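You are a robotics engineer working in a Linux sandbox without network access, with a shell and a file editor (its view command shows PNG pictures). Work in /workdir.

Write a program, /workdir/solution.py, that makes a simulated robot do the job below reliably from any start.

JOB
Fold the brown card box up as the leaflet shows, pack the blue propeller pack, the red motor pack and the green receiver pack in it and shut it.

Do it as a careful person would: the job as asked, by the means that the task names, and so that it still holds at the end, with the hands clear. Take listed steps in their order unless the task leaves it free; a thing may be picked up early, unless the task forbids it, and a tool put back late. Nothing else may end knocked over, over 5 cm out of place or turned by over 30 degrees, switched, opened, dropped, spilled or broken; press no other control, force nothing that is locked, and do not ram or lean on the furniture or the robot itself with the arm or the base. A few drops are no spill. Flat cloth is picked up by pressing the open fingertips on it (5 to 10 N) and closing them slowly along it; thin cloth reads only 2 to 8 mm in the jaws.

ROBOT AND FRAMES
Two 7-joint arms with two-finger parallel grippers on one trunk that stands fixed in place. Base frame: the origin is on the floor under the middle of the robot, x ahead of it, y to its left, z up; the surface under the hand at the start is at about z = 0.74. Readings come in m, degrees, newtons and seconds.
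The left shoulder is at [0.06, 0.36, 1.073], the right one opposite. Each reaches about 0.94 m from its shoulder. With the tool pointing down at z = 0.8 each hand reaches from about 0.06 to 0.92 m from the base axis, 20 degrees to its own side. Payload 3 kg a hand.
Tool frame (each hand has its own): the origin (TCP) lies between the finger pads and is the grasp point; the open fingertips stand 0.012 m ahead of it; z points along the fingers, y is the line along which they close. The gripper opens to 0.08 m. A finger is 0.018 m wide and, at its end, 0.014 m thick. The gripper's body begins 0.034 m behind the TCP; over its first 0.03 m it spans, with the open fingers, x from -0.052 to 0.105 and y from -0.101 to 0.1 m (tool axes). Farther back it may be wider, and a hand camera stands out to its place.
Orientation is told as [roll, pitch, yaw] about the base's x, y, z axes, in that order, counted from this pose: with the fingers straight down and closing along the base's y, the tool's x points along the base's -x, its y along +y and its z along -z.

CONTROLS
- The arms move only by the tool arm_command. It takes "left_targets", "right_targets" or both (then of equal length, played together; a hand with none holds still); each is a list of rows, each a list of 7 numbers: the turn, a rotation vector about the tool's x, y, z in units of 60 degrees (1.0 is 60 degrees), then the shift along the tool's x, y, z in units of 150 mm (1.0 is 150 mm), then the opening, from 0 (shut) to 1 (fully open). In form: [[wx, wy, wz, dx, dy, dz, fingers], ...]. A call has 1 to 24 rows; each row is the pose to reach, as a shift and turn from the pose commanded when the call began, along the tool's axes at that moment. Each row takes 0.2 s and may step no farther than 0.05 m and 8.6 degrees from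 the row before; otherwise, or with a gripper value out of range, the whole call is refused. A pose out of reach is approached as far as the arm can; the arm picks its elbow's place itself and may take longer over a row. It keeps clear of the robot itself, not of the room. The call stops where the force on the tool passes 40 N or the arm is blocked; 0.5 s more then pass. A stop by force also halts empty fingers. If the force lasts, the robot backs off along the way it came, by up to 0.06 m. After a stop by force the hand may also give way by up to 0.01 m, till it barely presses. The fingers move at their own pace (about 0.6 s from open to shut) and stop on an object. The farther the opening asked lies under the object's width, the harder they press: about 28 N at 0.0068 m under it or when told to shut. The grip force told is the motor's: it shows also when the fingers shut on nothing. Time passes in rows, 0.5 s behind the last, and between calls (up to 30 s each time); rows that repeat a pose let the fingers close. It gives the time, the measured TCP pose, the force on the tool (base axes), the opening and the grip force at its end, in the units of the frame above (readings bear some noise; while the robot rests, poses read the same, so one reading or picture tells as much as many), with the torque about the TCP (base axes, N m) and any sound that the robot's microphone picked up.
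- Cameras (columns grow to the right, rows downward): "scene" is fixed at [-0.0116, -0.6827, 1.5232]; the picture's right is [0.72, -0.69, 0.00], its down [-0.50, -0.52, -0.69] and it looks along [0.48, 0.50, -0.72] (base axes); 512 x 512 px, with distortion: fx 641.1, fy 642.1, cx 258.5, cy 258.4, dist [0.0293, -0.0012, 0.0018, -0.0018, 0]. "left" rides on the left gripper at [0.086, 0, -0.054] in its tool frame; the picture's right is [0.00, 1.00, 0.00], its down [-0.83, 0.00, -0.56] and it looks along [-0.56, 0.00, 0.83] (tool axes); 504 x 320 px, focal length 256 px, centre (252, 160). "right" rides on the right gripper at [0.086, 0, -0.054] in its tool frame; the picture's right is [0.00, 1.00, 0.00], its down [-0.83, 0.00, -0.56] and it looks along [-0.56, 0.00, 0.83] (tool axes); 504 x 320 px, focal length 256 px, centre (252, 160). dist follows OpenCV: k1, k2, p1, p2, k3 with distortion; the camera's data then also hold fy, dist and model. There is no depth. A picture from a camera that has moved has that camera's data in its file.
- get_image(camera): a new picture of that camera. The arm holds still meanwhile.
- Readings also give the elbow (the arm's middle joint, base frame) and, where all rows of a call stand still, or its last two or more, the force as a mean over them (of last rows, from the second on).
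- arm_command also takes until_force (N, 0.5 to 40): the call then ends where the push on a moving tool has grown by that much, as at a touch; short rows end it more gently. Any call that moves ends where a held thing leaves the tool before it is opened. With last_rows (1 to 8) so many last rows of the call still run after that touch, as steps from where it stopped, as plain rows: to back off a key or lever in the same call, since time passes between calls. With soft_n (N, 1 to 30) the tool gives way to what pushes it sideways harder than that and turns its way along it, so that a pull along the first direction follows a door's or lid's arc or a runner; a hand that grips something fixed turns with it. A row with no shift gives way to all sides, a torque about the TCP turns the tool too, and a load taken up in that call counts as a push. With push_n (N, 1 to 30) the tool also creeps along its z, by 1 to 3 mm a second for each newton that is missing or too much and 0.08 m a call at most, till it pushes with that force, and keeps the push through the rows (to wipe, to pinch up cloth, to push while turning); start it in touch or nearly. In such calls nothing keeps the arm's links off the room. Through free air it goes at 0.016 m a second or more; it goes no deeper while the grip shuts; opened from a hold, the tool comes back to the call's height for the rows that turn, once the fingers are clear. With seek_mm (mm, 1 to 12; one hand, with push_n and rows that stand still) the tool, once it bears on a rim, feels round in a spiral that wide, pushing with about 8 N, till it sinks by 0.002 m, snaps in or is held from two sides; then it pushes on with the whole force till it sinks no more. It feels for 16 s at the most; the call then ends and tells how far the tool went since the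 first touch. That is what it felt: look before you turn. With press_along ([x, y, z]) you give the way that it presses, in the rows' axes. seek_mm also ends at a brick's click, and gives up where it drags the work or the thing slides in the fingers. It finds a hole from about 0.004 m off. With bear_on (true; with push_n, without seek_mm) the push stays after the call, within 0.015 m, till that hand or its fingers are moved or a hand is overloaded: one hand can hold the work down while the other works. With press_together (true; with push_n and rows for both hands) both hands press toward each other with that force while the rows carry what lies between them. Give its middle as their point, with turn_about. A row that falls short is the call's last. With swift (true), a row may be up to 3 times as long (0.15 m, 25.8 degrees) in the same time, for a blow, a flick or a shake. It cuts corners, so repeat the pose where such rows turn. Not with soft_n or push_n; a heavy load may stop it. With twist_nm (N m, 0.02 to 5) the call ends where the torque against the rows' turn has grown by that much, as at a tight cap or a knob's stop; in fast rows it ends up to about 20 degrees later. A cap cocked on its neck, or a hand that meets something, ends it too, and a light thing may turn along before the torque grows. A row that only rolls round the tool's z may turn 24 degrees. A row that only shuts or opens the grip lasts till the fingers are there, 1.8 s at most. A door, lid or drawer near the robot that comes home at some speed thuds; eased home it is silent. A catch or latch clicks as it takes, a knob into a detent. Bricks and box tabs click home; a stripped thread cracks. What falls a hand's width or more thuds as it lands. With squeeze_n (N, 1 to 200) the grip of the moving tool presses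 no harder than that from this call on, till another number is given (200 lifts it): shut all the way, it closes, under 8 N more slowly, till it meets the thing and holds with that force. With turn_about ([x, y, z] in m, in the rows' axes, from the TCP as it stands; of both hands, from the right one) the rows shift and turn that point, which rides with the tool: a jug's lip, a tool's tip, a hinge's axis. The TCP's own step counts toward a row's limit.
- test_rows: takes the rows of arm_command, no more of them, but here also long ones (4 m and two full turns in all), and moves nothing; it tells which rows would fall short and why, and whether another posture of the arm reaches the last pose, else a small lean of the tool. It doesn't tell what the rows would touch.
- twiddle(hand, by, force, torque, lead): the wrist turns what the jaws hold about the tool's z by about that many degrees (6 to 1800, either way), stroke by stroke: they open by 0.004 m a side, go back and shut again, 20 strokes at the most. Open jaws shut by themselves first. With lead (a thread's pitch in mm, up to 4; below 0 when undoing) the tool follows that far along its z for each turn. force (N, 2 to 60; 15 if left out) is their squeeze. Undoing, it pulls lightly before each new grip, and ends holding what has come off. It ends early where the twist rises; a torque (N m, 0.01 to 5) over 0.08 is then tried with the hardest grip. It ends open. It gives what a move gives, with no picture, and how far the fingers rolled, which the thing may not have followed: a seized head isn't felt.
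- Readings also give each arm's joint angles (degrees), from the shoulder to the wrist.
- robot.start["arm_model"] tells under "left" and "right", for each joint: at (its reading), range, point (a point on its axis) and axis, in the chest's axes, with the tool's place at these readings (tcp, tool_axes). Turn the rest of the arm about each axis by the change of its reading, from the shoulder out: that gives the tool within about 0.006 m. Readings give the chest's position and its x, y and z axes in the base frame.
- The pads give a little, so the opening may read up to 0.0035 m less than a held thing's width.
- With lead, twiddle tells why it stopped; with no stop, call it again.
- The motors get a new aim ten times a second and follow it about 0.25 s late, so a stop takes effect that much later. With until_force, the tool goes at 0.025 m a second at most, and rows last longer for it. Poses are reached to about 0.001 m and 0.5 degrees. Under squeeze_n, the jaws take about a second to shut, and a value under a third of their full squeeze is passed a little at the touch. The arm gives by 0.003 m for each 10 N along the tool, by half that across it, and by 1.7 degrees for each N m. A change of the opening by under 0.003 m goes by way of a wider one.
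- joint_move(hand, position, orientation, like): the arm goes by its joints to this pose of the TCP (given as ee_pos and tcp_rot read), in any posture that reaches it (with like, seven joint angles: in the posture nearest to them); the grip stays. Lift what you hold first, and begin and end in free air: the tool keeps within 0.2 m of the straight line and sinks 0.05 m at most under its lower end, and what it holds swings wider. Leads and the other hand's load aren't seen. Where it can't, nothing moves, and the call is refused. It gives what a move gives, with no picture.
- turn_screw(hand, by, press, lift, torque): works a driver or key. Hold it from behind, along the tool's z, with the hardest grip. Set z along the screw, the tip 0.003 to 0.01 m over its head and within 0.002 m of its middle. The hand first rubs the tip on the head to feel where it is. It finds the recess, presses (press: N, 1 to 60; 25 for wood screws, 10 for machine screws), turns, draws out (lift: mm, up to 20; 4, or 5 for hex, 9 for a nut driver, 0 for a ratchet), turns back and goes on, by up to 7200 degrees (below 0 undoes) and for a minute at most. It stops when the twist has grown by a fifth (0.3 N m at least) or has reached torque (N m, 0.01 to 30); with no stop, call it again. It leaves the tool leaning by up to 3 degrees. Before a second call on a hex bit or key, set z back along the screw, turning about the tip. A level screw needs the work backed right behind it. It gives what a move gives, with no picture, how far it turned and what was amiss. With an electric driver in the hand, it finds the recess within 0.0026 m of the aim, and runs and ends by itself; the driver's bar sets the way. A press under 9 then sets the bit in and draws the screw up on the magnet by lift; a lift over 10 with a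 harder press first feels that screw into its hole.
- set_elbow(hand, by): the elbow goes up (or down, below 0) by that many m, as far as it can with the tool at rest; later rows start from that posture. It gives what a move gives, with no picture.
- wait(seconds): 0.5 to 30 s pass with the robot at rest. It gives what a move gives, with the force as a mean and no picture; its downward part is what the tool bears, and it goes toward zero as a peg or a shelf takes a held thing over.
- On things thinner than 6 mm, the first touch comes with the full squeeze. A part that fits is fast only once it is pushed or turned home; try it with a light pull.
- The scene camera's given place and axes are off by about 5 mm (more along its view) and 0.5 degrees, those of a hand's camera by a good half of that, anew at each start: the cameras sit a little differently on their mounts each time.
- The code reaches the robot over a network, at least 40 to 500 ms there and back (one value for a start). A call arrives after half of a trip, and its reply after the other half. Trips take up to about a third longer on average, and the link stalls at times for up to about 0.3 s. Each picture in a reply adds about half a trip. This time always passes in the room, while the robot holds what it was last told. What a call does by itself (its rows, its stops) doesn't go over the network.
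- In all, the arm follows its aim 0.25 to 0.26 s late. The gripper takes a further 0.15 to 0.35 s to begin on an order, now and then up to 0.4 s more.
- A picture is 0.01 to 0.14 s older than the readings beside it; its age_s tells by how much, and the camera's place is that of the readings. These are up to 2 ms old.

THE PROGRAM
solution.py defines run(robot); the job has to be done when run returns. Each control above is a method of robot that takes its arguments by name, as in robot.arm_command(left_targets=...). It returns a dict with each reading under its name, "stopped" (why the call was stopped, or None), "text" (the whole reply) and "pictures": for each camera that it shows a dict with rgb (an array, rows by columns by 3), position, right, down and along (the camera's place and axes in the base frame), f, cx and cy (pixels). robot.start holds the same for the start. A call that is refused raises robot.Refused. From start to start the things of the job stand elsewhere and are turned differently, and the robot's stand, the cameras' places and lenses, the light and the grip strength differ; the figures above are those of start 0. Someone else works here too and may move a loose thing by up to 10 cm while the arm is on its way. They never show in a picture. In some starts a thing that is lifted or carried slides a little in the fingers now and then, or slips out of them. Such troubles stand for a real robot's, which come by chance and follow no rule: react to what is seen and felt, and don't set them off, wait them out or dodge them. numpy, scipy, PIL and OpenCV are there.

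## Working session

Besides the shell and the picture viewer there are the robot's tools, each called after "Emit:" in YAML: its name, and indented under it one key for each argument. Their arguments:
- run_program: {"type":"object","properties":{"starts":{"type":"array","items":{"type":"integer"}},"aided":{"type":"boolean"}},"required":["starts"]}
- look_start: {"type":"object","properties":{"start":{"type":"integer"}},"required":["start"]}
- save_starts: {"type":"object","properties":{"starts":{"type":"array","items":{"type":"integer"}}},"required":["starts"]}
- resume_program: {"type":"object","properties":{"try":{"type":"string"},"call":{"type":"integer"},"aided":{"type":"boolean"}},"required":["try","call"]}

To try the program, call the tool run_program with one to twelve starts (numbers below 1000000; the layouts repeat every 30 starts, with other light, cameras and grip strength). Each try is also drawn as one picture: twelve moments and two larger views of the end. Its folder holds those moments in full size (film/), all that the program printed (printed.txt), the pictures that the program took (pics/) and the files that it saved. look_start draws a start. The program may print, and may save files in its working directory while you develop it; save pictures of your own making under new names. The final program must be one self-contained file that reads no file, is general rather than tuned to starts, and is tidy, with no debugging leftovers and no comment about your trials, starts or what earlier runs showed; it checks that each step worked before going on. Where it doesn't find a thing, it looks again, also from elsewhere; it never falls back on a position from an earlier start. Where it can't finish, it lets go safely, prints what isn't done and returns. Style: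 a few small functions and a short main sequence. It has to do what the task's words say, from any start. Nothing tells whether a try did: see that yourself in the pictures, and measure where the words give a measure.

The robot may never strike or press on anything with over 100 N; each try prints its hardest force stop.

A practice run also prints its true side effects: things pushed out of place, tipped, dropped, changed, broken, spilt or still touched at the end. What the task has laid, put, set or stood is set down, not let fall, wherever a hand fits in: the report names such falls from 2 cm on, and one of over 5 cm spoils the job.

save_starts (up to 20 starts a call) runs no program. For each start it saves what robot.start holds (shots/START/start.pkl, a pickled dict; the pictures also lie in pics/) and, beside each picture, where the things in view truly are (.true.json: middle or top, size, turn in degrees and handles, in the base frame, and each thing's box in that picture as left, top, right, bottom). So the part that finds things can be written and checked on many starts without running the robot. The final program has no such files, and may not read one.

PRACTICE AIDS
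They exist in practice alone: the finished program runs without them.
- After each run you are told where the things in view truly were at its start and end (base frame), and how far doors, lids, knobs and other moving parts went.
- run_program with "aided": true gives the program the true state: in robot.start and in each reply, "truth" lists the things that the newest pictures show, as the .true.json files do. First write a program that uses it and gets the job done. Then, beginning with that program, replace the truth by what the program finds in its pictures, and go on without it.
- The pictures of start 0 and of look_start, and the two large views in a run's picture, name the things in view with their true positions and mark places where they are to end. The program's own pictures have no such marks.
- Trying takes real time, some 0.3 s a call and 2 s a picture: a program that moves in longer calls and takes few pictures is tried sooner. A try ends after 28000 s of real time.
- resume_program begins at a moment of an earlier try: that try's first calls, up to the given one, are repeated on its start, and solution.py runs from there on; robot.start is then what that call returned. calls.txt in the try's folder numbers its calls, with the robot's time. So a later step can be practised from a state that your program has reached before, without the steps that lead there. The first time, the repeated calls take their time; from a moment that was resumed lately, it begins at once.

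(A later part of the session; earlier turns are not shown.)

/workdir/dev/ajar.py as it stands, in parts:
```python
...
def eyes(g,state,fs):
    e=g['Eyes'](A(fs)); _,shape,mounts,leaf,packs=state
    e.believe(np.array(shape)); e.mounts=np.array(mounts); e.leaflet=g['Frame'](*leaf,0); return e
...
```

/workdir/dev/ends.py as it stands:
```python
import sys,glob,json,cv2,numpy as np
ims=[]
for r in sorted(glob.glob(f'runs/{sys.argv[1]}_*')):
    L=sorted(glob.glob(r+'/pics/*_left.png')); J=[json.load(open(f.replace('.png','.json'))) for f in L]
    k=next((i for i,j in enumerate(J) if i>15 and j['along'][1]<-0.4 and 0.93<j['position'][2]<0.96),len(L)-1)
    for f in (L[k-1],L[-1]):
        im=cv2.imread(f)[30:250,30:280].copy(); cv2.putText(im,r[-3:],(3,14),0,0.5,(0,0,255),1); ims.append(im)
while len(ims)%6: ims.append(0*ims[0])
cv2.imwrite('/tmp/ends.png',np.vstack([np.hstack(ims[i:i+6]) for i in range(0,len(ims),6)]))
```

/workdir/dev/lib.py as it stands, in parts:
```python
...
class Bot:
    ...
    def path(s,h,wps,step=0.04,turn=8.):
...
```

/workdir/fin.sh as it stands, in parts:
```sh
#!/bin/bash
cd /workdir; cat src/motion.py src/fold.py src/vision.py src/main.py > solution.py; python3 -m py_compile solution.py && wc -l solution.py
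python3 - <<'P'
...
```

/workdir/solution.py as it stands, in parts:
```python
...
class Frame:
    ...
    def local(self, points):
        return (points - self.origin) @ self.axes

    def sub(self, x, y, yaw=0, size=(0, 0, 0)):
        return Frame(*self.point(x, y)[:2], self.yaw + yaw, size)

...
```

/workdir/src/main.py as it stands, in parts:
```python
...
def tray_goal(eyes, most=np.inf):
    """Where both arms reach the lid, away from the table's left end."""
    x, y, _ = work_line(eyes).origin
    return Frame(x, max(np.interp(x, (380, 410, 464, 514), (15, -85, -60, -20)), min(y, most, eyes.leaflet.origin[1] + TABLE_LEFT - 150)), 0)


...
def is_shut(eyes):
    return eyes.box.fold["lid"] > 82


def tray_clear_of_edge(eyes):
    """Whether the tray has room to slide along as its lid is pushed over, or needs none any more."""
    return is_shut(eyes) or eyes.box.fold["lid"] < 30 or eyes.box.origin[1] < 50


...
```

Emit:
resume_program:
  try: "148_start376"
  call: 416
  aided: true

```text
start 376: the program ran to its end; ended at 1065 s after 8 calls; force stops 0; side effects: none; picture: runs/155_start376/film.png
truly, at the start (base frame, m): brown card box middle [0.412, -0.127, 0.741], turned -180.0 degrees; blue propeller pack middle [0.366, 0.161, 0.749], turned -96.0 degrees; brown card box inside top [0.412, -0.128, 0.743], turned -180.0 degrees; red motor pack middle [0.59, 0.17, 0.75], turned 139.0 degrees; green receiver pack middle [0.495, 0.113, 0.748], turned -55.0 degrees; box leaflet middle [0.65, -0.098, 0.873], turned -90.0 degrees; label carton middle [0.683, -0.175, 1.249], turned -94.0 degrees; lens carton middle [0.683, -0.091, 1.247], turned -89.0 degrees; brown card box left side middle [0.509, -0.126, 0.741], turned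 to -0.0 degrees (shut 90.0, open 0.0); brown card box left back ear middle [0.51, -0.238, 0.741], turned to 0.0 degrees (shut 90.0, open 0.0); brown card box back wall middle [0.413, -0.239, 0.741], turned to -0.0 degrees (shut 90.0, open 0.0); brown card box left front ear middle [0.508, -0.013, 0.741], turned to -0.0 degrees (shut 90.0, open 0.0); brown card box front wall middle [0.411, -0.014, 0.741], turned to -0.0 degrees (shut 90.0, open 0.0); brown card box inner wall middle [0.411, 0.043, 0.741], turned to 0.0 degrees (shut 90.0, open 0.0); brown card box right side middle [0.315, -0.127, 0.741], turned to -0.0 degrees (shut 90.0, open 0.0); brown card box wall top middle [0.411, 0.015, 0.741], turned to -0.0 degrees (shut 90.0, open 0.0)
truly, at the end (base frame, m): brown card box middle [0.371, 0.038, 0.741], turned 179.0 degrees; blue propeller pack middle [0.368, 0.0, 0.752], turned -1.0 degrees; red motor pack middle [0.402, 0.066, 0.753], turned 179.0 degrees; green receiver pack middle [0.345, 0.068, 0.751], turned -1.0 degrees; brown card box back wall middle [0.369, -0.049, 0.767], turned to 89.2 degrees (shut 90.0, open 0.0); brown card box wall top middle [0.372, 0.121, 0.793], turned to 84.1 degrees (shut 90.0, open 0.0); brown card box lid flap middle [0.372, 0.114, 0.774], turned to 90.0 degrees (shut 90.0, open 0.0); brown card box right back ear middle [0.326, -0.045, 0.767], turned to 89.5 degrees (shut 90.0, open 0.0); brown card box inner wall middle [0.372, 0.117, 0.768], turned to 95.0 degrees (shut 90.0, open 0.0); brown card box front wall middle [0.372, 0.125, 0.767], turned to 89.5 degrees (shut 90.0, open 0.0); brown card box lid middle [0.371, 0.032, 0.794], turned to 89.9 degrees (shut 90.0, open 0.0); brown card box right lid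 wing middle [0.304, 0.037, 0.774], turned to 90.4 degrees (shut 90.0, open 0.0); brown card box right side middle [0.299, 0.039, 0.767], turned to 89.1 degrees (shut 90.0, open 0.0); brown card box left side middle [0.443, 0.036, 0.767], turned to 89.1 degrees (shut 90.0, open 0.0); box leaflet middle [0.65, -0.098, 0.873], turned -90.0 degrees
truly, parts that move: brown card box left side turns from 90 (shut) to 0 (open) degrees: -0 at the start, -0 to 89.1 on the way, 89.1 at the end; brown card box left back ear turns from 90 (shut) to 0 (open) degrees: 0 at the start, 0 to 90 on the way, 90 at the end; brown card box back wall turns from 90 (shut) to 0 (open) degrees: -0 at the start, -0 to 90.5 on the way, 89.2 at the end; brown card box left front ear turns from 90 (shut) to 0 (open) degrees: -0 at the start, -0 to -0 on the way, -0 at the end; brown card box front wall turns from 90 (shut) to 0 (open) degrees: -0 at the start, -0 to 89.5 on the way, 89.5 at the end; brown card box inner wall turns from 90 (shut) to 0 (open) degrees: 0 at the start, 0 to 95 on the way, 95 at the end; brown card box right side turns from 90 (shut) to 0 (open) degrees: -0 at the start, -0 to 89.1 on the way, 89.1 at the end; brown card box wall top turns from 90 (shut) to 0 (open) degrees: -0 at the start, -0 to 84.1 on the way, 84.1 at the end
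```

```bash
cd /workdir; for r in runs/153_* runs/154_* runs/155_*; do echo == $r; sed -E 's/(FW|wt|iw|fs|ns|fw|nw)=[0-9]+ ?//g' $r/log.txt | cut -c1-260 | tail -n +3; done
```

```text
== runs/153_start376
[3] tuck_flap:570 lF[0 3 2] R[ -0.3 -96.1  43.8] g64.0/0 F[ 0 -4  0] b[-1  0  0]0 l=58 f=69 bw=90 
[4] tuck_flap:571 L[ -0.8  55.8 119.8] g42.7/0 F[ 1 -1 -1] b[-2  1  0]0 l=61 f=63 bw=90 
[5] tuck_flap:574 L[ -1.4  52.  107.4] g30.2/2 F[0 2 1] b[-2  1  0]0 l=65 f=108 bw=90 
[6] tuck_flap:575 L[-1.2 60.2 77.3] g30.6/1 F[0 2 1] b[-2  0  0]0 l=76 f=107 bw=90 
[7] tuck_flap:578 L[-1.1 67.2 57.4] g30.4/0 F[0 0 1] b[-2  2  0]0 l=90 f=90 bw=90 
[8] tuck_flap:579 L[-1.6 64.8 79.8] g30.4/0 F[1 0 0] R[  -0.  -109.2   43. ] g64.0/0 F[0 0 0] b[-2  2  0]0 l=90 f=90 bw=90 
== runs/154_start376
[3] tuck_flap:570 lF[-1  7  4] R[  0.7 -95.9  43.7] g64.1/0 F[-1 -8  1] b[-1  0  0]0 l=55 f=72 bw=90 
[4] tuck_flap:571 L[ -0.6  58.  119.2] g42.2/0 F[0 0 0] b[-2  6  0]0 l=64 f=64 bw=88 
[5] tuck_flap:574 L[ -2.1  54.9 106.3] g31.3/0 F[-1  2  1] b[-2  6  0]0 l=69 f=105 bw=86 
[6] tuck_flap:575 L[-1.6 62.4 78. ] g31.3/1 F[0 2 0] b[-2  6  0]0 l=80 f=107 bw=87 
[7] tuck_flap:578 L[-1.3 68.8 57.5] g30.4/0 F[0 0 1] b[-2  6  0]0 l=92 f=88 bw=88 
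[8] tuck_flap:579 L[-2.4 66.6 79.3] g30.7/0 F[0 0 0] R[   0.5 -106.6   43.9] g64.0/0 F[-1  0 -1] b[-2  6  0]0 l=92 f=88 bw=88 
== runs/155_start376
[3] tuck_flap:570 R[  0.7 -96.5  43.9] g64.0/0 F[ 0 -2  0] b[-1  0  0]0 l=58 f=73 bw=89 
[4] tuck_flap:571 L[ -0.5  53.1 119. ] g41.7/0 F[1 1 0] b[-2  0  0]0 l=62 f=66 bw=90 
[5] tuck_flap:574 L[ -1.7  49.8 107. ] g30.9/1 F[0 2 1] b[-1  0  0]0 l=66 f=109 bw=89 
[6] tuck_flap:575 L[-1.6 57.9 78. ] g30.9/0 F[0 3 1] b[ 0 -1  0]0 l=77 f=108 bw=90 
[7] tuck_flap:578 L[-1.1 65.  57.8] g30.7/0 F[0 0 1] b[-1  1  0]0 l=90 f=90 bw=89 
[8] tuck_flap:579 L[-1.1 61.3 78.7] g30.7/0 F[-1  0  0] R[  -0.4 -112.4   41.7] g64.0/0 F[1 0 0] b[-1  1  0]0 l=90 f=90 bw=89 
```

```bash
cd /workdir; python3 - <<'E'
import sys; sys.path.insert(0,'dev'); from ed import sub
sub('src/main.py',[('''    """Whether the tray has room to slide along as its lid is pushed over, or needs none any more."""
    return is_shut(eyes) or eyes.box.fold["lid"] < 30 or eyes.box.origin[1] < 50
''','''    """False where pushing the lid has slid the tray toward the table's left end without shutting it."""
    return is_shut(eyes) or eyes.box.fold["lid"] < 30 or tray_goal(eyes, 0).local(eyes.box.origin)[1] < 35
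''')])
E
./fin.sh && timeout 100 python3 dev/mock.py 16 19 3 | cut -c1-200; cp solution.py old/final_156.py; cp -r src old/src_156
```

```text
1331 solution.py
unused ['run', '_', '__init__']
undefined set()
longest line 154 []
While trying to shut the lid: the flap's edge caught on the finger
While trying to shut the lid: the flap's edge caught on the finger
While trying to shut the lid: the flap's edge caught on the finger
16 2877 g0/0 room28 ->[ 50. 350.]-90 room28 b0/0 room70 ->[-20. 310.]-90 room18 square[ 366. -127.] shove37 slide[366.  15.] b0/0 room18  r11/180 room12{'leaf': 12}  g0/0 room33 
19 2746 square[ 514. -137.] r0/-90 room47 ->[ 50. 280.]0 room18 slide[514. -20.] b0/0 room65  r0/-90 room18  g0/180 room81 
3 2767 r0/0 room60 ->[ 50. 280.]-90 room18 square[ 464. -171.] slide[464. -60.] b0/0 room91  r0/0 room18  g0/180 room70 
```

Emit:
run_program:
  starts: [406,409,411,401,402,407,408,410,412,413]

```text
start 406: the program ran to its end; ended at 1021 s after 453 calls; force stops 2, the hardest at 40 N; side effects: none; picture: runs/156_start406/film.png
truly, at the start (base frame, m): brown card box middle [0.412, -0.127, 0.741], turned -180.0 degrees; blue propeller pack middle [0.366, 0.161, 0.749], turned -96.0 degrees; brown card box inside top [0.412, -0.128, 0.743], turned -180.0 degrees; red motor pack middle [0.59, 0.17, 0.75], turned 139.0 degrees; green receiver pack middle [0.495, 0.113, 0.748], turned -55.0 degrees; box leaflet middle [0.65, -0.098, 0.873], turned -90.0 degrees; brown card box left side middle [0.509, -0.126, 0.741], turned to -0.0 degrees (shut 90.0, open 0.0); brown card box left back ear middle [0.51, -0.238, 0.741], turned to 0.0 degrees (shut 90.0, open 0.0); brown card box left front ear middle [0.508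, -0.014, 0.741], turned to -0.0 degrees (shut 90.0, open 0.0); brown card box back wall middle [0.413, -0.239, 0.741], turned to -0.0 degrees (shut 90.0, open 0.0); brown card box front wall middle [0.411, -0.014, 0.741], turned to -0.0 degrees (shut 90.0, open 0.0); brown card box wall top middle [0.411, 0.014, 0.741], turned to -0.0 degrees (shut 90.0, open 0.0); brown card box left lid wing middle [0.5, -0.349, 0.741], turned to 0.0 degrees (shut 90.0, open 0.0); brown card box inner wall middle [0.411, 0.043, 0.741], turned to 0.0 degrees (shut 90.0, open 0.0); brown card box right side middle [0.315, -0.127, 0.741], turned to -0.0 degrees (shut 90.0, open 0.0); brown card box lid middle [0.413, -0.346, 0.741], turned to 0.0 degrees (shut 90.0, open 0.0)
truly, at the end (base frame, m): brown card box middle [0.371, 0.044, 0.741], turned 179.0 degrees; brown card box wall top middle [0.373, 0.128, 0.792], turned to 90.9 degrees (shut 90.0, open 0.0); brown card box lid flap middle [0.373, 0.119, 0.774], turned to 87.9 degrees (shut 90.0, open 0.0); brown card box front wall middle [0.373, 0.131, 0.767], turned to 89.4 degrees (shut 90.0, open 0.0); brown card box inner wall middle [0.373, 0.124, 0.767], turned to 88.3 degrees (shut 90.0, open 0.0); brown card box lid middle [0.371, 0.037, 0.794], turned to 91.7 degrees (shut 90.0, open 0.0); brown card box left lid wing middle [0.439, 0.039, 0.774], turned to 88.8 degrees (shut 90.0, open 0.0); brown card box back wall middle [0.369, -0.044, 0.767], turned to 87.4 degrees (shut 90.0, open 0.0); brown card box left side middle [0.443, 0.042, 0.767], turned to 89.2 degrees (shut 90.0, open 0.0); brown card box right lid wing middle [0.304, 0.042, 0.774], turned to 88.7 degrees (shut 90.0, open 0.0); brown card box right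 side middle [0.3, 0.046, 0.767], turned to 89.2 degrees (shut 90.0, open 0.0); box leaflet middle [0.65, -0.098, 0.873], turned -90.0 degrees
truly, parts that move: brown card box left side turns from 90 (shut) to 0 (open) degrees: -0 at the start, -0 to 123.4 on the way, 89.2 at the end; brown card box left back ear turns from 90 (shut) to 0 (open) degrees: 0 at the start, 0 to 166.4 on the way, 89.4 at the end; brown card box left front ear turns from 90 (shut) to 0 (open) degrees: -0 at the start, -0 to 166.5 on the way, 89.6 at the end; brown card box back wall turns from 90 (shut) to 0 (open) degrees: -0 at the start, -0.9 to 90.5 on the way, 87.4 at the end; brown card box front wall turns from 90 (shut) to 0 (open) degrees: -0 at the start, -0.4 to 90.5 on the way, 89.4 at the end; brown card box wall top turns from 90 (shut) to 0 (open) degrees: -0 at the start, -0.2 to 97.2 on the way, 90.9 at the end; brown card box left lid wing turns from 90 (shut) to 0 (open) degrees: 0 at the start, 0 to 172 on the way, 88.8 at the end; brown card box inner wall turns from 90 (shut) to 0 (open) degrees: 0 at the start, 0 to 107.2 on the way, 88.3 at the end
The box is folded, packed and shut.

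start 409: the program ran to its end; ended at 950 s after 399 calls; force stops 1, the hardest at 40 N; side effects: none; picture: runs/156_start409/film.png
truly, at the start (base frame, m): brown card box middle [0.511, -0.103, 0.741], turned -166.0 degrees; blue propeller pack middle [0.508, 0.198, 0.749], turned -68.0 degrees; brown card box inside top [0.511, -0.105, 0.743], turned -166.0 degrees; red motor pack middle [0.62, 0.12, 0.75], turned 47.0 degrees; green receiver pack middle [0.65, 0.224, 0.748], turned 140.0 degrees; brown card box back wall middle [0.538, -0.212, 0.741], turned to -0.0 degrees (shut 90.0, open 0.0); brown card box right back ear middle [0.444, -0.235, 0.741], turned to 0.0 degrees (shut 90.0, open 0.0); brown card box left back ear middle [0.632, -0.188, 0.741], turned to 0.0 degrees (shut 90.0, open 0.0); brown card box right side middle [0.417, -0.127, 0.741], turned to -0.0 degrees (shut 90.0, open 0.0); brown card box lid middle [0.564, -0.316, 0.741], turned to 0.0 degrees (shut 90.0, open 0.0); brown card box left side middle [0.605, -0.079, 0.741], turned to -0.0 degrees (shut 90.0, open 0.0); brown card box right lid wing middle [0.481, -0.34, 0.741], turned to 0.0 degrees (shut 90.0, open 0.0); brown card box left lid wing middle [0.649, -0.298, 0.741], turned to 0.0 degrees (shut 90.0, open 0.0); box leaflet middle [0.799, -0.12, 0.873], turned -90.0 degrees; brown card box front wall middle [0.484, 0.006, 0.741], turned to -0.0 degrees (shut 90.0, open 0.0); brown card box right front ear middle [0.389, -0.017, 0.741], turned to -0.0 degrees (shut 90.0, open 0.0)
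truly, at the end (base frame, m): brown card box wall top middle [0.516, 0.099, 0.793], turned to 84.2 degrees (shut 90.0, open 0.0); brown card box lid flap middle [0.516, 0.091, 0.772], turned to 88.5 degrees (shut 90.0, open 0.0); brown card box inner wall middle [0.516, 0.095, 0.768], turned to 95.0 degrees (shut 90.0, open 0.0); brown card box front wall middle [0.516, 0.103, 0.767], turned to 89.5 degrees (shut 90.0, open 0.0); brown card box lid middle [0.515, 0.009, 0.793], turned to 91.3 degrees (shut 90.0, open 0.0); brown card box left lid wing middle [0.583, 0.012, 0.773], turned to 88.2 degrees (shut 90.0, open 0.0); brown card box left side middle [0.587, 0.015, 0.767], turned to 89.2 degrees (shut 90.0, open 0.0); brown card box back wall middle [0.514, -0.072, 0.767], turned to 88.3 degrees (shut 90.0, open 0.0); brown card box right lid wing middle [0.448, 0.014, 0.773], turned to 90.1 degrees (shut 90.0, open 0.0); brown card box right side middle [0.444, 0.017, 0.767], turned to 89.2 degrees (shut 90.0, open 0.0); box leaflet middle [0.799, -0.12, 0.873], turned -90.0 degrees; bearing carton middle [0.833, 0.088, 1.243], turned -87.0 degrees
truly, parts that move: brown card box back wall turns from 90 (shut) to 0 (open) degrees: -0 at the start, -0.5 to 90.5 on the way, 88.3 at the end; brown card box right back ear turns from 90 (shut) to 0 (open) degrees: 0 at the start, 0 to 166.7 on the way, 90.1 at the end; brown card box left back ear turns from 90 (shut) to 0 (open) degrees: 0 at the start, 0 to 165.3 on the way, 89.5 at the end; brown card box right side turns from 90 (shut) to 0 (open) degrees: -0 at the start, -0.1 to 127 on the way, 89.2 at the end; brown card box lid turns from 90 (shut) to 0 (open) degrees: 0 at the start, -2.3 to 91.3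 on the way, 91.3 at the end; brown card box left side turns from 90 (shut) to 0 (open) degrees: -0 at the start, -0 to 125.8 on the way, 89.2 at the end; brown card box right lid wing turns from 90 (shut) to 0 (open) degrees: 0 at the start, 0 to 172 on the way, 90.1 at the end; brown card box left lid wing turns from 90 (shut) to 0 (open) degrees: 0 at the start, 0 to 170 on the way, 88.2 at the end
The box is folded, packed and shut.

start 411: the program ran to its end; ended at 1128 s after 438 calls; force stops 5, the hardest at 40 N; side effects: none; picture: runs/156_start411/film.png
truly, at the start (base frame, m): brown card box middle [0.545, -0.087, 0.741], turned -173.0 degrees; blue propeller pack middle [0.489, 0.167, 0.749], turned 72.0 degrees; brown card box inside top [0.545, -0.089, 0.743], turned -173.0 degrees; red motor pack middle [0.595, 0.175, 0.75], turned -23.0 degrees; green receiver pack middle [0.718, 0.115, 0.748], turned -127.0 degrees; brown card box back wall middle [0.558, -0.199, 0.741], turned to -0.0 degrees (shut 90.0, open 0.0); brown card box left back ear middle [0.654, -0.187, 0.741], turned to 0.0 degrees (shut 90.0, open 0.0); box leaflet middle [0.799, -0.17, 0.873], turned -90.0 degrees; brown card box left side middle [0.641, -0.076, 0.741], turned to -0.0 degrees (shut 90.0, open 0.0); brown card box right back ear middle [0.461, -0.21, 0.741], turned to 0.0 degrees (shut 90.0, open 0.0); brown card box right side middle [0.448, -0.099, 0.741], turned to -0.0 degrees (shut 90.0, open 0.0); brown card box lid middle [0.57, -0.305, 0.741], turned to 0.0 degrees (shut 90.0, open 0.0); brown card box left lid wing middle [0.657, -0.298, 0.741], turned to 0.0 degrees (shut 90.0, open 0.0); brown card box front wall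 middle [0.531, 0.024, 0.741], turned to -0.0 degrees (shut 90.0, open 0.0); brown card box left front ear middle [0.628, 0.036, 0.741], turned to -0.0 degrees (shut 90.0, open 0.0); brown card box right lid wing middle [0.485, -0.318, 0.741], turned to 0.0 degrees (shut 90.0, open 0.0)
truly, at the end (base frame, m): brown card box wall top middle [0.517, 0.088, 0.793], turned to 78.7 degrees (shut 90.0, open 0.0); brown card box lid flap middle [0.517, 0.08, 0.773], turned to 88.1 degrees (shut 90.0, open 0.0); brown card box inner wall middle [0.517, 0.084, 0.769], turned to 100.3 degrees (shut 90.0, open 0.0); brown card box front wall middle [0.517, 0.091, 0.767], turned to 89.6 degrees (shut 90.0, open 0.0); brown card box lid middle [0.518, -0.003, 0.793], turned to 91.6 degrees (shut 90.0, open 0.0); brown card box left lid wing middle [0.585, 0.001, 0.773], turned to 89.9 degrees (shut 90.0, open 0.0); brown card box left side middle [0.59, 0.005, 0.767], turned to 89.2 degrees (shut 90.0, open 0.0); brown card box back wall middle [0.518, -0.083, 0.767], turned to 87.8 degrees (shut 90.0, open 0.0); brown card box right lid wing middle [0.451, 0.001, 0.773], turned to 89.4 degrees (shut 90.0, open 0.0); brown card box right side middle [0.446, 0.004, 0.767], turned to 89.2 degrees (shut 90.0, open 0.0); box leaflet middle [0.799, -0.17, 0.873], turned -90.0 degrees
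truly, parts that move: brown card box back wall turns from 90 (shut) to 0 (open) degrees: -0 at the start, -0.9 to 90.5 on the way, 87.8 at the end; brown card box left back ear turns from 90 (shut) to 0 (open) degrees: 0 at the start, 0 to 165.6 on the way, 90.1 at the end; brown card box left side turns from 90 (shut) to 0 (open) degrees: -0 at the start, -0 to 126.2 on the way, 89.2 at the end; brown card box right back ear turns from 90 (shut) to 0 (open) degrees: 0 at the start, 0 to 165.8 on the way, 90.1 at the end; brown card box right side turns from 90 (shut) to 0 (open) degrees: -0 at the start, -0.1 to 126.6 on the way, 89.2 at the end; brown card box lid turns from 90 (shut) to 0 (open) degrees: 0 at the start, -2.2 to 91.6 on the way, 91.6 at the end; brown card box left lid wing turns from 90 (shut) to 0 (open) degrees: 0 at the start, 0 to 171.3 on the way, 89.9 at the end; brown card box front wall turns from 90 (shut) to 0 (open) degrees: -0 at the start, -0.3 to 90.5 on the way, 89.6 at the end
While trying to shut the lid: a move was stopped: stopped in row 8 (right hand): the force on the tool passed its limit at 40 N (the readings are from after the stop); the commanded pose is now the measured one
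The box is folded, packed and shut.

start 401: the program ran to its end; ended at 836 s after 385 calls; force stops 0; side effects: none; picture: runs/156_start401/film.png
truly, at the start (base frame, m): brown card box middle [0.471, -0.012, 0.741], turned 173.0 degrees; blue propeller pack middle [0.431, 0.246, 0.749], turned 149.0 degrees; brown card box inside top [0.471, -0.013, 0.743], turned 173.0 degrees; red motor pack middle [0.523, 0.285, 0.75], turned -91.0 degrees; green receiver pack middle [0.609, 0.233, 0.748], turned -31.0 degrees; brown card box left side middle [0.567, -0.023, 0.741], turned to -0.0 degrees (shut 90.0, open 0.0); box leaflet middle [0.749, -0.07, 0.873], turned -90.0 degrees; brown card box left back ear middle [0.554, -0.134, 0.741], turned to 0.0 degrees (shut 90.0, open 0.0); brown card box left front ear middle [0.581, 0.088, 0.741], turned to -0.0 degrees (shut 90.0, open 0.0); brown card box back wall middle [0.457, -0.123, 0.741], turned to -0.0 degrees (shut 90.0, open 0.0); brown card box front wall middle [0.484, 0.1, 0.741], turned to -0.0 degrees (shut 90.0, open 0.0); brown card box wall top middle [0.488, 0.129, 0.741], turned to -0.0 degrees (shut 90.0, open 0.0); brown card box right side middle [0.374, 0.0, 0.741], turned to -0.0 degrees (shut 90.0, open 0.0); brown card box inner wall middle [0.491, 0.157, 0.741], turned to 0.0 degrees (shut 90.0, open 0.0); brown card box left lid wing middle [0.53, -0.243, 0.741], turned to 0.0 degrees (shut 90.0, open 0.0); brown card box right back ear middle [0.361, -0.111, 0.741], turned to 0.0 degrees (shut 90.0, open 0.0)
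truly, at the end (base frame, m): brown card box middle [0.471, 0.005, 0.741], turned 178.0 degrees; brown card box wall top middle [0.473, 0.088, 0.793], turned to 90.4 degrees (shut 90.0, open 0.0); brown card box lid flap middle [0.473, 0.08, 0.773], turned to 87.7 degrees (shut 90.0, open 0.0); brown card box front wall middle [0.473, 0.091, 0.767], turned to 89.4 degrees (shut 90.0, open 0.0); brown card box inner wall middle [0.473, 0.084, 0.767], turned to 88.8 degrees (shut 90.0, open 0.0); brown card box lid middle [0.47, -0.003, 0.793], turned to 91.9 degrees (shut 90.0, open 0.0); brown card box left lid wing middle [0.538, -0.001, 0.774], turned to 87.8 degrees (shut 90.0, open 0.0); brown card box left side middle [0.542, 0.003, 0.767], turned to 89.2 degrees (shut 90.0, open 0.0); brown card box back wall middle [0.468, -0.083, 0.767], turned to 87.5 degrees (shut 90.0, open 0.0); brown card box right lid wing middle [0.403, 0.003, 0.774], turned to 87.8 degrees (shut 90.0, open 0.0); brown card box right side middle [0.399, 0.007, 0.767], turned to 89.2 degrees (shut 90.0, open 0.0); box leaflet middle [0.749, -0.07, 0.873], turned -90.0 degrees
truly, parts that move: brown card box left side turns from 90 (shut) to 0 (open) degrees: -0 at the start, -0 to 125.7 on the way, 89.2 at the end; brown card box left back ear turns from 90 (shut) to 0 (open) degrees: 0 at the start, 0 to 166.4 on the way, 89.4 at the end; brown card box left front ear turns from 90 (shut) to 0 (open) degrees: -0 at the start, -0 to 165.5 on the way, 89.6 at the end; brown card box back wall turns from 90 (shut) to 0 (open) degrees: -0 at the start, -0.8 to 90.5 on the way, 87.5 at the end; brown card box front wall turns from 90 (shut) to 0 (open) degrees: -0 at the start, -0.5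 to 90.4 on the way, 89.4 at the end; brown card box wall top turns from 90 (shut) to 0 (open) degrees: -0 at the start, -0.2 to 96.8 on the way, 90.4 at the end; brown card box right side turns from 90 (shut) to 0 (open) degrees: -0 at the start, -0.6 to 128.1 on the way, 89.2 at the end; brown card box inner wall turns from 90 (shut) to 0 (open) degrees: 0 at the start, 0 to 108.8 on the way, 88.8 at the end
The box is folded, packed and shut.

start 402: the program ran to its end; ended at 1002 s after 413 calls; force stops 1, the hardest at 40 N; side effects: none; picture: runs/156_start402/film.png
truly, at the start (base frame, m): brown card box middle [0.364, -0.151, 0.741], turned -167.0 degrees; blue propeller pack middle [0.595, 0.117, 0.749], turned -24.0 degrees; brown card box inside top [0.364, -0.153, 0.743], turned -167.0 degrees; red motor pack middle [0.38, 0.115, 0.75], turned 64.0 degrees; green receiver pack middle [0.476, 0.095, 0.748], turned -102.0 degrees; box leaflet middle [0.649, -0.22, 0.873], turned -90.0 degrees; lens carton middle [0.683, -0.191, 1.247], turned -89.0 degrees; brown card box left side middle [0.458, -0.129, 0.741], turned to -0.0 degrees (shut 90.0, open 0.0); brown card box left back ear middle [0.483, -0.238, 0.741], turned to 0.0 degrees (shut 90.0, open 0.0); brown card box left front ear middle [0.433, -0.02, 0.741], turned to -0.0 degrees (shut 90.0, open 0.0); brown card box back wall middle [0.389, -0.261, 0.741], turned to -0.0 degrees (shut 90.0, open 0.0); brown card box front wall middle [0.338, -0.042, 0.741], turned to -0.0 degrees (shut 90.0, open 0.0); brown card box wall top middle [0.332, -0.014, 0.741], turned to -0.0 degrees (shut 90.0, open 0.0); brown card box right side middle [0.269, -0.173, 0.741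], turned to -0.0 degrees (shut 90.0, open 0.0); brown card box left lid wing middle [0.498, -0.349, 0.741], turned to 0.0 degrees (shut 90.0, open 0.0); brown card box inner wall middle [0.325, 0.014, 0.741], turned to 0.0 degrees (shut 90.0, open 0.0)
truly, at the end (base frame, m): brown card box wall top middle [0.362, 0.131, 0.793], turned to 82.8 degrees (shut 90.0, open 0.0); brown card box lid flap middle [0.362, 0.123, 0.773], turned to 88.9 degrees (shut 90.0, open 0.0); brown card box inner wall middle [0.362, 0.127, 0.768], turned to 96.3 degrees (shut 90.0, open 0.0); brown card box front wall middle [0.362, 0.134, 0.767], turned to 89.5 degrees (shut 90.0, open 0.0); brown card box lid middle [0.362, 0.041, 0.793], turned to 90.9 degrees (shut 90.0, open 0.0); brown card box left lid wing middle [0.43, 0.044, 0.774], turned to 89.7 degrees (shut 90.0, open 0.0); brown card box left side middle [0.434, 0.047, 0.767], turned to 89.1 degrees (shut 90.0, open 0.0); brown card box back wall middle [0.362, -0.04, 0.767], turned to 88.5 degrees (shut 90.0, open 0.0); brown card box right lid wing middle [0.295, 0.045, 0.774], turned to 89.9 degrees (shut 90.0, open 0.0); brown card box right side middle [0.291, 0.047, 0.767], turned to 89.1 degrees (shut 90.0, open 0.0); box leaflet middle [0.649, -0.22, 0.873], turned -90.0 degrees; lens carton middle [0.683, -0.191, 1.247], turned -89.0 degrees
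truly, parts that move: brown card box left side turns from 90 (shut) to 0 (open) degrees: -0 at the start, -0 to 126.1 on the way, 89.1 at the end; brown card box left back ear turns from 90 (shut) to 0 (open) degrees: 0 at the start, 0 to 165.7 on the way, 89.5 at the end; brown card box left front ear turns from 90 (shut) to 0 (open) degrees: -0 at the start, -0 to 166.7 on the way, 89.6 at the end; brown card box back wall turns from 90 (shut) to 0 (open) degrees: -0 at the start, -0.7 to 90.5 on the way, 88.5 at the end; brown card box front wall turns from 90 (shut) to 0 (open) degrees: -0 at the start, -0.5 to 90.5 on the way, 89.5 at the end; brown card box wall top turns from 90 (shut) to 0 (open) degrees: -0 at the start, -0.1 to 93.7 on the way, 82.8 at the end; brown card box right side turns from 90 (shut) to 0 (open) degrees: -0 at the start, -0 to 125.5 on the way, 89.1 at the end; brown card box left lid wing turns from 90 (shut) to 0 (open) degrees: 0 at the start, 0 to 172 on the way, 89.7 at the end
The box is folded, packed and shut.

start 407: the program ran to its end; ended at 909 s after 392 calls; force stops 2, the hardest at 40 N; side effects: none; picture: runs/156_start407/film.png
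truly, at the start (base frame, m): brown card box middle [0.516, -0.152, 0.741], turned -176.0 degrees; blue propeller pack middle [0.43, 0.125, 0.749], turned -120.0 degrees; brown card box inside top [0.516, -0.154, 0.743], turned -176.0 degrees; red motor pack middle [0.622, 0.129, 0.75], turned 34.0 degrees; green receiver pack middle [0.541, 0.142, 0.748], turned -22.0 degrees; brown card box left side middle [0.613, -0.145, 0.741], turned to -0.0 degrees (shut 90.0, open 0.0); brown card box back wall middle [0.524, -0.264, 0.741], turned to -0.0 degrees (shut 90.0, open 0.0); brown card box right side middle [0.419, -0.159, 0.741], turned to -0.0 degrees (shut 90.0, open 0.0); box leaflet middle [0.749, -0.17, 0.873], turned -90.0 degrees; brown card box front wall middle [0.508, -0.04, 0.741], turned to -0.0 degrees (shut 90.0, open 0.0); brown card box left back ear middle [0.621, -0.257, 0.741], turned to 0.0 degrees (shut 90.0, open 0.0); brown card box right back ear middle [0.427, -0.271, 0.741], turned to 0.0 degrees (shut 90.0, open 0.0); brown card box wall top middle [0.506, -0.012, 0.741], turned to -0.0 degrees (shut 90.0, open 0.0); brown card box left front ear middle [0.605, -0.033, 0.741], turned to -0.0 degrees (shut 90.0, open 0.0); brown card box right front ear middle [0.411, -0.047, 0.741], turned to -0.0 degrees (shut 90.0, open 0.0); brown card box inner wall middle [0.504, 0.017, 0.741], turned to 0.0 degrees (shut 90.0, open 0.0)
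truly, at the end (base frame, m): brown card box wall top middle [0.468, 0.047, 0.793], turned to 82.9 degrees (shut 90.0, open 0.0); brown card box lid flap middle [0.467, 0.04, 0.773], turned to 91.0 degrees (shut 90.0, open 0.0); brown card box inner wall middle [0.467, 0.044, 0.768], turned to 96.2 degrees (shut 90.0, open 0.0); brown card box front wall middle [0.468, 0.051, 0.767], turned to 89.5 degrees (shut 90.0, open 0.0); brown card box lid middle [0.465, -0.041, 0.793], turned to 89.2 degrees (shut 90.0, open 0.0); brown card box left lid wing middle [0.533, -0.039, 0.774], turned to 89.3 degrees (shut 90.0, open 0.0); brown card box left side middle [0.537, -0.038, 0.767], turned to 89.1 degrees (shut 90.0, open 0.0); brown card box back wall middle [0.463, -0.123, 0.767], turned to 90.2 degrees (shut 90.0, open 0.0); brown card box right lid wing middle [0.398, -0.036, 0.774], turned to 88.6 degrees (shut 90.0, open 0.0); brown card box right side middle [0.394, -0.034, 0.767], turned to 89.1 degrees (shut 90.0, open 0.0); box leaflet middle [0.754, -0.183, 0.873], turned -90.0 degrees; label carton middle [0.783, -0.225, 1.249], turned -94.0 degrees; lens carton middle [0.783, -0.141, 1.247], turned -89.0 degrees; lamp strip carton middle [0.783, -0.317, 1.262], turned -87.0 degrees; skid carton middle [0.783, -0.053, 1.255], turned -92.0 degrees; connector carton middle [0.783, -0.407, 1.24], turned -92.0 degrees
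truly, parts that move: brown card box left side turns from 90 (shut) to 0 (open) degrees: -0 at the start, -0 to 126 on the way, 89.1 at the end; brown card box back wall turns from 90 (shut) to 0 (open) degrees: -0 at the start, -0.6 to 90.5 on the way, 90.2 at the end; brown card box right side turns from 90 (shut) to 0 (open) degrees: -0 at the start, -0 to 127.4 on the way, 89.1 at the end; brown card box front wall turns from 90 (shut) to 0 (open) degrees: -0 at the start, -0.3 to 90.4 on the way, 89.5 at the end; brown card box left back ear turns from 90 (shut) to 0 (open) degrees: 0 at the start, 0 to 168.3 on the way, 89.8 at the end; brown card box right back ear turns from 90 (shut) to 0 (open) degrees: 0 at the start, 0 to 168.3 on the way, 91.1 at the end; brown card box wall top turns from 90 (shut) to 0 (open) degrees: -0 at the start, -0.2 to 97.4 on the way, 82.9 at the end; brown card box left front ear turns from 90 (shut) to 0 (open) degrees: -0 at the start, -0 to 165.7 on the way, 89.6 at the end
The box is folded, packed and shut.

start 408: the program ran to its end; ended at 923 s after 398 calls; force stops 1, the hardest at 40 N; side effects: none; picture: runs/156_start408/film.png
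truly, at the start (base frame, m): brown card box middle [0.354, -0.115, 0.741], turned -173.0 degrees; blue propeller pack middle [0.585, 0.131, 0.749], turned -56.0 degrees; brown card box inside top [0.354, -0.117, 0.743], turned -173.0 degrees; green receiver pack middle [0.423, 0.177, 0.748], turned 54.0 degrees; box leaflet middle [0.649, -0.17, 0.873], turned -90.0 degrees; label carton middle [0.683, -0.225, 1.249], turned -94.0 degrees; brown card box left side middle [0.45, -0.103, 0.741], turned to -0.0 degrees (shut 90.0, open 0.0); lamp strip carton middle [0.683, -0.317, 1.262], turned -87.0 degrees; brown card box left back ear middle [0.464, -0.214, 0.741], turned to 0.0 degrees (shut 90.0, open 0.0); brown card box left front ear middle [0.436, 0.008, 0.741], turned to -0.0 degrees (shut 90.0, open 0.0); brown card box back wall middle [0.368, -0.227, 0.741], turned to -0.0 degrees (shut 90.0, open 0.0); brown card box front wall middle [0.34, -0.004, 0.741], turned to -0.0 degrees (shut 90.0, open 0.0); brown card box left lid wing middle [0.468, -0.325, 0.741], turned to 0.0 degrees (shut 90.0, open 0.0); connector carton middle [0.683, -0.407, 1.24], turned -92.0 degrees; brown card box wall top middle [0.336, 0.025, 0.741], turned to -0.0 degrees (shut 90.0, open 0.0); brown card box lid middle [0.382, -0.333, 0.741], turned to 0.0 degrees (shut 90.0, open 0.0)
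truly, at the end (base frame, m): brown card box middle [0.372, 0.043, 0.741], turned 177.0 degrees; brown card box wall top middle [0.377, 0.127, 0.793], turned to 87.8 degrees (shut 90.0, open 0.0); brown card box lid flap middle [0.376, 0.118, 0.773], turned to 87.6 degrees (shut 90.0, open 0.0); brown card box front wall middle [0.377, 0.13, 0.767], turned to 89.4 degrees (shut 90.0, open 0.0); brown card box inner wall middle [0.377, 0.123, 0.768], turned to 91.4 degrees (shut 90.0, open 0.0); brown card box lid middle [0.372, 0.036, 0.793], turned to 92.0 degrees (shut 90.0, open 0.0); brown card box left lid wing middle [0.439, 0.036, 0.773], turned to 89.4 degrees (shut 90.0, open 0.0); brown card box back wall middle [0.368, -0.044, 0.767], turned to 87.5 degrees (shut 90.0, open 0.0); brown card box left side middle [0.444, 0.04, 0.767], turned to 89.2 degrees (shut 90.0, open 0.0); brown card box right lid wing middle [0.305, 0.043, 0.773], turned to 88.3 degrees (shut 90.0, open 0.0); brown card box right side middle [0.301, 0.047, 0.767], turned to 89.2 degrees (shut 90.0, open 0.0); box leaflet middle [0.649, -0.17, 0.873], turned -90.0 degrees; label carton middle [0.683, -0.225, 1.249], turned -94.0 degrees; lamp strip carton middle [0.683, -0.317, 1.262], turned -87.0 degrees
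truly, parts that move: brown card box left side turns from 90 (shut) to 0 (open) degrees: -0 at the start, -0 to 128.2 on the way, 89.2 at the end; brown card box left back ear turns from 90 (shut) to 0 (open) degrees: 0 at the start, 0 to 167.9 on the way, 89.8 at the end; brown card box left front ear turns from 90 (shut) to 0 (open) degrees: -0 at the start, -0 to 167 on the way, 89.6 at the end; brown card box back wall turns from 90 (shut) to 0 (open) degrees: -0 at the start, -0.8 to 90.5 on the way, 87.5 at the end; brown card box front wall turns from 90 (shut) to 0 (open) degrees: -0 at the start, -0.3 to 90.5 on the way, 89.4 at the end; brown card box left lid wing turns from 90 (shut) to 0 (open) degrees: 0 at the start, 0 to 172 on the way, 89.4 at the end; brown card box wall top turns from 90 (shut) to 0 (open) degrees: -0 at the start, -0.2 to 97.5 on the way, 87.8 at the end; brown card box lid turns from 90 (shut) to 0 (open) degrees: 0 at the start, -3.7 to 92 on the way, 92 at the end
The box is folded, packed and shut.

start 410: the program ran to its end; ended at 860 s after 389 calls; force stops 1, the hardest at 40 N; side effects: none; picture: runs/156_start410/film.png
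truly, at the start (base frame, m): brown card box middle [0.521, -0.066, 0.741], turned 177.0 degrees; blue propeller pack middle [0.441, 0.222, 0.749], turned -28.0 degrees; brown card box inside top [0.521, -0.067, 0.743], turned 177.0 degrees; red motor pack middle [0.543, 0.202, 0.75], turned 21.0 degrees; green receiver pack middle [0.697, 0.177, 0.748], turned 95.0 degrees; box leaflet middle [0.749, -0.12, 0.873], turned -90.0 degrees; brown card box left back ear middle [0.613, -0.181, 0.741], turned to 0.0 degrees (shut 90.0, open 0.0); brown card box back wall middle [0.516, -0.178, 0.741], turned to -0.0 degrees (shut 90.0, open 0.0); brown card box left lid wing middle [0.598, -0.292, 0.741], turned to 0.0 degrees (shut 90.0, open 0.0); brown card box left side middle [0.618, -0.07, 0.741], turned to -0.0 degrees (shut 90.0, open 0.0); brown card box lid middle [0.512, -0.285, 0.741], turned to 0.0 degrees (shut 90.0, open 0.0); brown card box inner wall middle [0.529, 0.104, 0.741], turned to 0.0 degrees (shut 90.0, open 0.0); brown card box right back ear middle [0.419, -0.173, 0.741], turned to 0.0 degrees (shut 90.0, open 0.0); brown card box wall top middle [0.527, 0.075, 0.741], turned to -0.0 degrees (shut 90.0, open 0.0); brown card box right lid wing middle [0.425, -0.284, 0.741], turned to 0.0 degrees (shut 90.0, open 0.0); brown card box right side middle [0.424, -0.061, 0.741], turned to -0.0 degrees (shut 90.0, open 0.0)
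truly, at the end (base frame, m): brown card box middle [0.466, -0.029, 0.741], turned 179.0 degrees; brown card box wall top middle [0.467, 0.055, 0.793], turned to 86.0 degrees (shut 90.0, open 0.0); brown card box lid flap middle [0.467, 0.046, 0.773], turned to 87.8 degrees (shut 90.0, open 0.0); brown card box inner wall middle [0.467, 0.051, 0.768], turned to 93.1 degrees (shut 90.0, open 0.0); brown card box front wall middle [0.467, 0.058, 0.767], turned to 89.4 degrees (shut 90.0, open 0.0); brown card box lid middle [0.466, -0.036, 0.793], turned to 91.8 degrees (shut 90.0, open 0.0); brown card box left lid wing middle [0.533, -0.034, 0.773], turned to 88.4 degrees (shut 90.0, open 0.0); brown card box back wall middle [0.464, -0.116, 0.767], turned to 87.6 degrees (shut 90.0, open 0.0); brown card box left side middle [0.538, -0.03, 0.767], turned to 89.2 degrees (shut 90.0, open 0.0); brown card box right lid wing middle [0.398, -0.031, 0.773], turned to 87.9 degrees (shut 90.0, open 0.0); brown card box right back ear middle [0.421, -0.111, 0.767], turned to 90.0 degrees (shut 90.0, open 0.0); brown card box right side middle [0.394, -0.028, 0.767], turned to 89.2 degrees (shut 90.0, open 0.0); box leaflet middle [0.749, -0.12, 0.873], turned -90.0 degrees
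truly, parts that move: brown card box left back ear turns from 90 (shut) to 0 (open) degrees: 0 at the start, 0 to 166.5 on the way, 89.4 at the end; brown card box back wall turns from 90 (shut) to 0 (open) degrees: -0 at the start, -0.6 to 90.5 on the way, 87.6 at the end; brown card box left lid wing turns from 90 (shut) to 0 (open) degrees: 0 at the start, 0 to 172 on the way, 88.4 at the end; brown card box left side turns from 90 (shut) to 0 (open) degrees: -0 at the start, -0 to 125.9 on the way, 89.2 at the end; brown card box lid turns from 90 (shut) to 0 (open) degrees: 0 at the start, -2.1 to 91.8 on the way, 91.8 at the end; brown card box inner wall turns from 90 (shut) to 0 (open) degrees: 0 at the start, 0 to 109.5 on the way, 93.1 at the end; brown card box right back ear turns from 90 (shut) to 0 (open) degrees: 0 at the start, 0 to 167.9 on the way, 90 at the end; brown card box wall top turns from 90 (shut) to 0 (open) degrees: -0 at the start, -0.2 to 96.7 on the way, 86 at the end
The box is folded, packed and shut.

start 412: the program ran to its end; ended at 1010 s after 420 calls; force stops 0; side effects: none; picture: runs/156_start412/film.png
truly, at the start (base frame, m): brown card box middle [0.466, -0.149, 0.741], turned -166.0 degrees; blue propeller pack middle [0.423, 0.122, 0.749], turned 79.0 degrees; brown card box inside top [0.466, -0.151, 0.743], turned -166.0 degrees; red motor pack middle [0.538, 0.129, 0.75], turned 14.0 degrees; green receiver pack middle [0.645, 0.027, 0.748], turned 81.0 degrees; box leaflet middle [0.75, -0.248, 0.873], turned -90.0 degrees; brown card box left lid wing middle [0.605, -0.343, 0.741], turned to 0.0 degrees (shut 90.0, open 0.0); label carton middle [0.783, -0.275, 1.249], turned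 -94.0 degrees; brown card box lid middle [0.52, -0.361, 0.741], turned to 0.0 degrees (shut 90.0, open 0.0); brown card box left back ear middle [0.587, -0.233, 0.741], turned to 0.0 degrees (shut 90.0, open 0.0); brown card box lid flap middle [0.546, -0.46, 0.741], turned to 0.0 degrees (shut 90.0, open 0.0); lens carton middle [0.783, -0.191, 1.247], turned -89.0 degrees; brown card box back wall middle [0.494, -0.258, 0.741], turned to -0.0 degrees (shut 90.0, open 0.0); brown card box right lid wing middle [0.437, -0.386, 0.741], turned to 0.0 degrees (shut 90.0, open 0.0); brown card box right back ear middle [0.4, -0.281, 0.741], turned to 0.0 degrees (shut 90.0, open 0.0); brown card box left side middle [0.56, -0.125, 0.741], turned to -0.0 degrees (shut 90.0, open 0.0)
truly, at the end (base frame, m): brown card box wall top middle [0.472, 0.053, 0.793], turned to 83.0 degrees (shut 90.0, open 0.0); brown card box lid flap middle [0.472, 0.046, 0.773], turned to 90.6 degrees (shut 90.0, open 0.0); brown card box inner wall middle [0.472, 0.049, 0.768], turned to 96.1 degrees (shut 90.0, open 0.0); brown card box front wall middle [0.472, 0.057, 0.767], turned to 89.5 degrees (shut 90.0, open 0.0); brown card box lid middle [0.469, -0.035, 0.793], turned to 89.5 degrees (shut 90.0, open 0.0); brown card box left lid wing middle [0.536, -0.034, 0.773], turned to 90.1 degrees (shut 90.0, open 0.0); brown card box back wall middle [0.467, -0.117, 0.767], turned to 90.0 degrees (shut 90.0, open 0.0); brown card box left side middle [0.541, -0.032, 0.767], turned to 89.2 degrees (shut 90.0, open 0.0); brown card box right lid wing middle [0.402, -0.03, 0.773], turned to 88.6 degrees (shut 90.0, open 0.0); brown card box right side middle [0.398, -0.028, 0.767], turned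 to 89.2 degrees (shut 90.0, open 0.0); box leaflet middle [0.75, -0.248, 0.873], turned -90.0 degrees; lens carton middle [0.783, -0.191, 1.247], turned -89.0 degrees; label carton middle [0.783, -0.275, 1.249], turned -94.0 degrees; skid carton middle [0.783, -0.103, 1.255], turned -92.0 degrees
truly, parts that move: brown card box left lid wing turns from 90 (shut) to 0 (open) degrees: 0 at the start, 0 to 172 on the way, 90.1 at the end; brown card box lid turns from 90 (shut) to 0 (open) degrees: 0 at the start, -2.3 to 89.5 on the way, 89.5 at the end; brown card box left back ear turns from 90 (shut) to 0 (open) degrees: 0 at the start, 0 to 166.7 on the way, 89.8 at the end; brown card box lid flap turns from 90 (shut) to 0 (open) degrees: 0 at the start, -4.7 to 114.7 on the way, 90.6 at the end; brown card box back wall turns from 90 (shut) to 0 (open) degrees: -0 at the start, -1 to 90.5 on the way, 90 at the end; brown card box right lid wing turns from 90 (shut) to 0 (open) degrees: 0 at the start, 0 to 170.8 on the way, 88.6 at the end; brown card box right back ear turns from 90 (shut) to 0 (open) degrees: 0 at the start, 0 to 166.2 on the way, 89.6 at the end; brown card box left side turns from 90 (shut) to 0 (open) degrees: -0 at the start, -0 to 125.3 on the way, 89.2 at the end
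The box is folded, packed and shut.

start 413: the program ran to its end; ended at 860 s after 386 calls; force stops 0; side effects: none; picture: runs/156_start413/film.png
truly, at the start (base frame, m): brown card box middle [0.401, -0.066, 0.741], turned -174.0 degrees; blue propeller pack middle [0.322, 0.223, 0.749], turned -163.0 degrees; brown card box inside top [0.402, -0.068, 0.743], turned -174.0 degrees; red motor pack middle [0.407, 0.179, 0.75], turned -102.0 degrees; green receiver pack middle [0.475, 0.204, 0.748], turned 76.0 degrees; box leaflet middle [0.649, -0.12, 0.873], turned -90.0 degrees; brown card box left side middle [0.498, -0.055, 0.741], turned to -0.0 degrees (shut 90.0, open 0.0); brown card box left back ear middle [0.51, -0.166, 0.741], turned to 0.0 degrees (shut 90.0, open 0.0); brown card box back wall middle [0.414, -0.178, 0.741], turned to -0.0 degrees (shut 90.0, open 0.0); brown card box left front ear middle [0.485, 0.057, 0.741], turned to -0.0 degrees (shut 90.0, open 0.0); brown card box front wall middle [0.389, 0.045, 0.741], turned to -0.0 degrees (shut 90.0, open 0.0); brown card box wall top middle [0.386, 0.074, 0.741], turned to -0.0 degrees (shut 90.0, open 0.0); brown card box right side middle [0.305, -0.077, 0.741], turned to -0.0 degrees (shut 90.0, open 0.0); brown card box inner wall middle [0.382, 0.102, 0.741], turned to 0.0 degrees (shut 90.0, open 0.0); brown card box right back ear middle [0.318, -0.188, 0.741], turned to 0.0 degrees (shut 90.0, open 0.0); brown card box left lid wing middle [0.513, -0.278, 0.741], turned to 0.0 degrees (shut 90.0, open 0.0)
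truly, at the end (base frame, m): brown card box middle [0.371, 0.037, 0.741], turned 178.0 degrees; brown card box wall top middle [0.374, 0.121, 0.793], turned to 82.0 degrees (shut 90.0, open 0.0); brown card box lid flap middle [0.373, 0.113, 0.773], turned to 87.7 degrees (shut 90.0, open 0.0); brown card box inner wall middle [0.373, 0.117, 0.768], turned to 97.1 degrees (shut 90.0, open 0.0); brown card box front wall middle [0.374, 0.124, 0.767], turned to 89.5 degrees (shut 90.0, open 0.0); brown card box lid middle [0.371, 0.03, 0.793], turned to 91.9 degrees (shut 90.0, open 0.0); brown card box left lid wing middle [0.438, 0.032, 0.773], turned to 89.3 degrees (shut 90.0, open 0.0); brown card box back wall middle [0.368, -0.05, 0.767], turned to 87.6 degrees (shut 90.0, open 0.0); brown card box left side middle [0.443, 0.035, 0.767], turned to 89.2 degrees (shut 90.0, open 0.0); brown card box right lid wing middle [0.304, 0.036, 0.773], turned to 88.9 degrees (shut 90.0, open 0.0); brown card box right side middle [0.299, 0.04, 0.767], turned to 89.2 degrees (shut 90.0, open 0.0); box leaflet middle [0.649, -0.12, 0.873], turned -90.0 degrees
truly, parts that move: brown card box left side turns from 90 (shut) to 0 (open) degrees: -0 at the start, -0 to 128.9 on the way, 89.2 at the end; brown card box left back ear turns from 90 (shut) to 0 (open) degrees: 0 at the start, 0 to 167.6 on the way, 89.8 at the end; brown card box back wall turns from 90 (shut) to 0 (open) degrees: -0 at the start, -0.9 to 90.5 on the way, 87.6 at the end; brown card box left front ear turns from 90 (shut) to 0 (open) degrees: -0 at the start, -0 to 168 on the way, 89.6 at the end; brown card box front wall turns from 90 (shut) to 0 (open) degrees: -0 at the start, -0.3 to 90.5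 on the way, 89.5 at the end; brown card box wall top turns from 90 (shut) to 0 (open) degrees: -0 at the start, -0.1 to 97.6 on the way, 82 at the end; brown card box right side turns from 90 (shut) to 0 (open) degrees: -0 at the start, -0 to 126.4 on the way, 89.2 at the end; brown card box inner wall turns from 90 (shut) to 0 (open) degrees: 0 at the start, 0 to 110.3 on the way, 97.1 at the end
The box is folded, packed and shut.
```

```bash
cd /workdir; for r in runs/156_*; do echo "== $r"; cut -c1-170 $r/printed.txt; done; python3 dev/ends.py 156
```

```text
== runs/156_start401
The box is folded, packed and shut.
== runs/156_start402
The box is folded, packed and shut.
== runs/156_start406
The box is folded, packed and shut.
== runs/156_start407
The box is folded, packed and shut.
== runs/156_start408
The box is folded, packed and shut.
== runs/156_start409
The box is folded, packed and shut.
== runs/156_start410
The box is folded, packed and shut.
== runs/156_start411
While trying to shut the lid: a move was stopped: stopped in row 8 (right hand): the force on the tool passed its limit at 40 N (the readings are from after the stop); th
The box is folded, packed and shut.
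== runs/156_start412
The box is folded, packed and shut.
== runs/156_start413
The box is folded, packed and shut.
```

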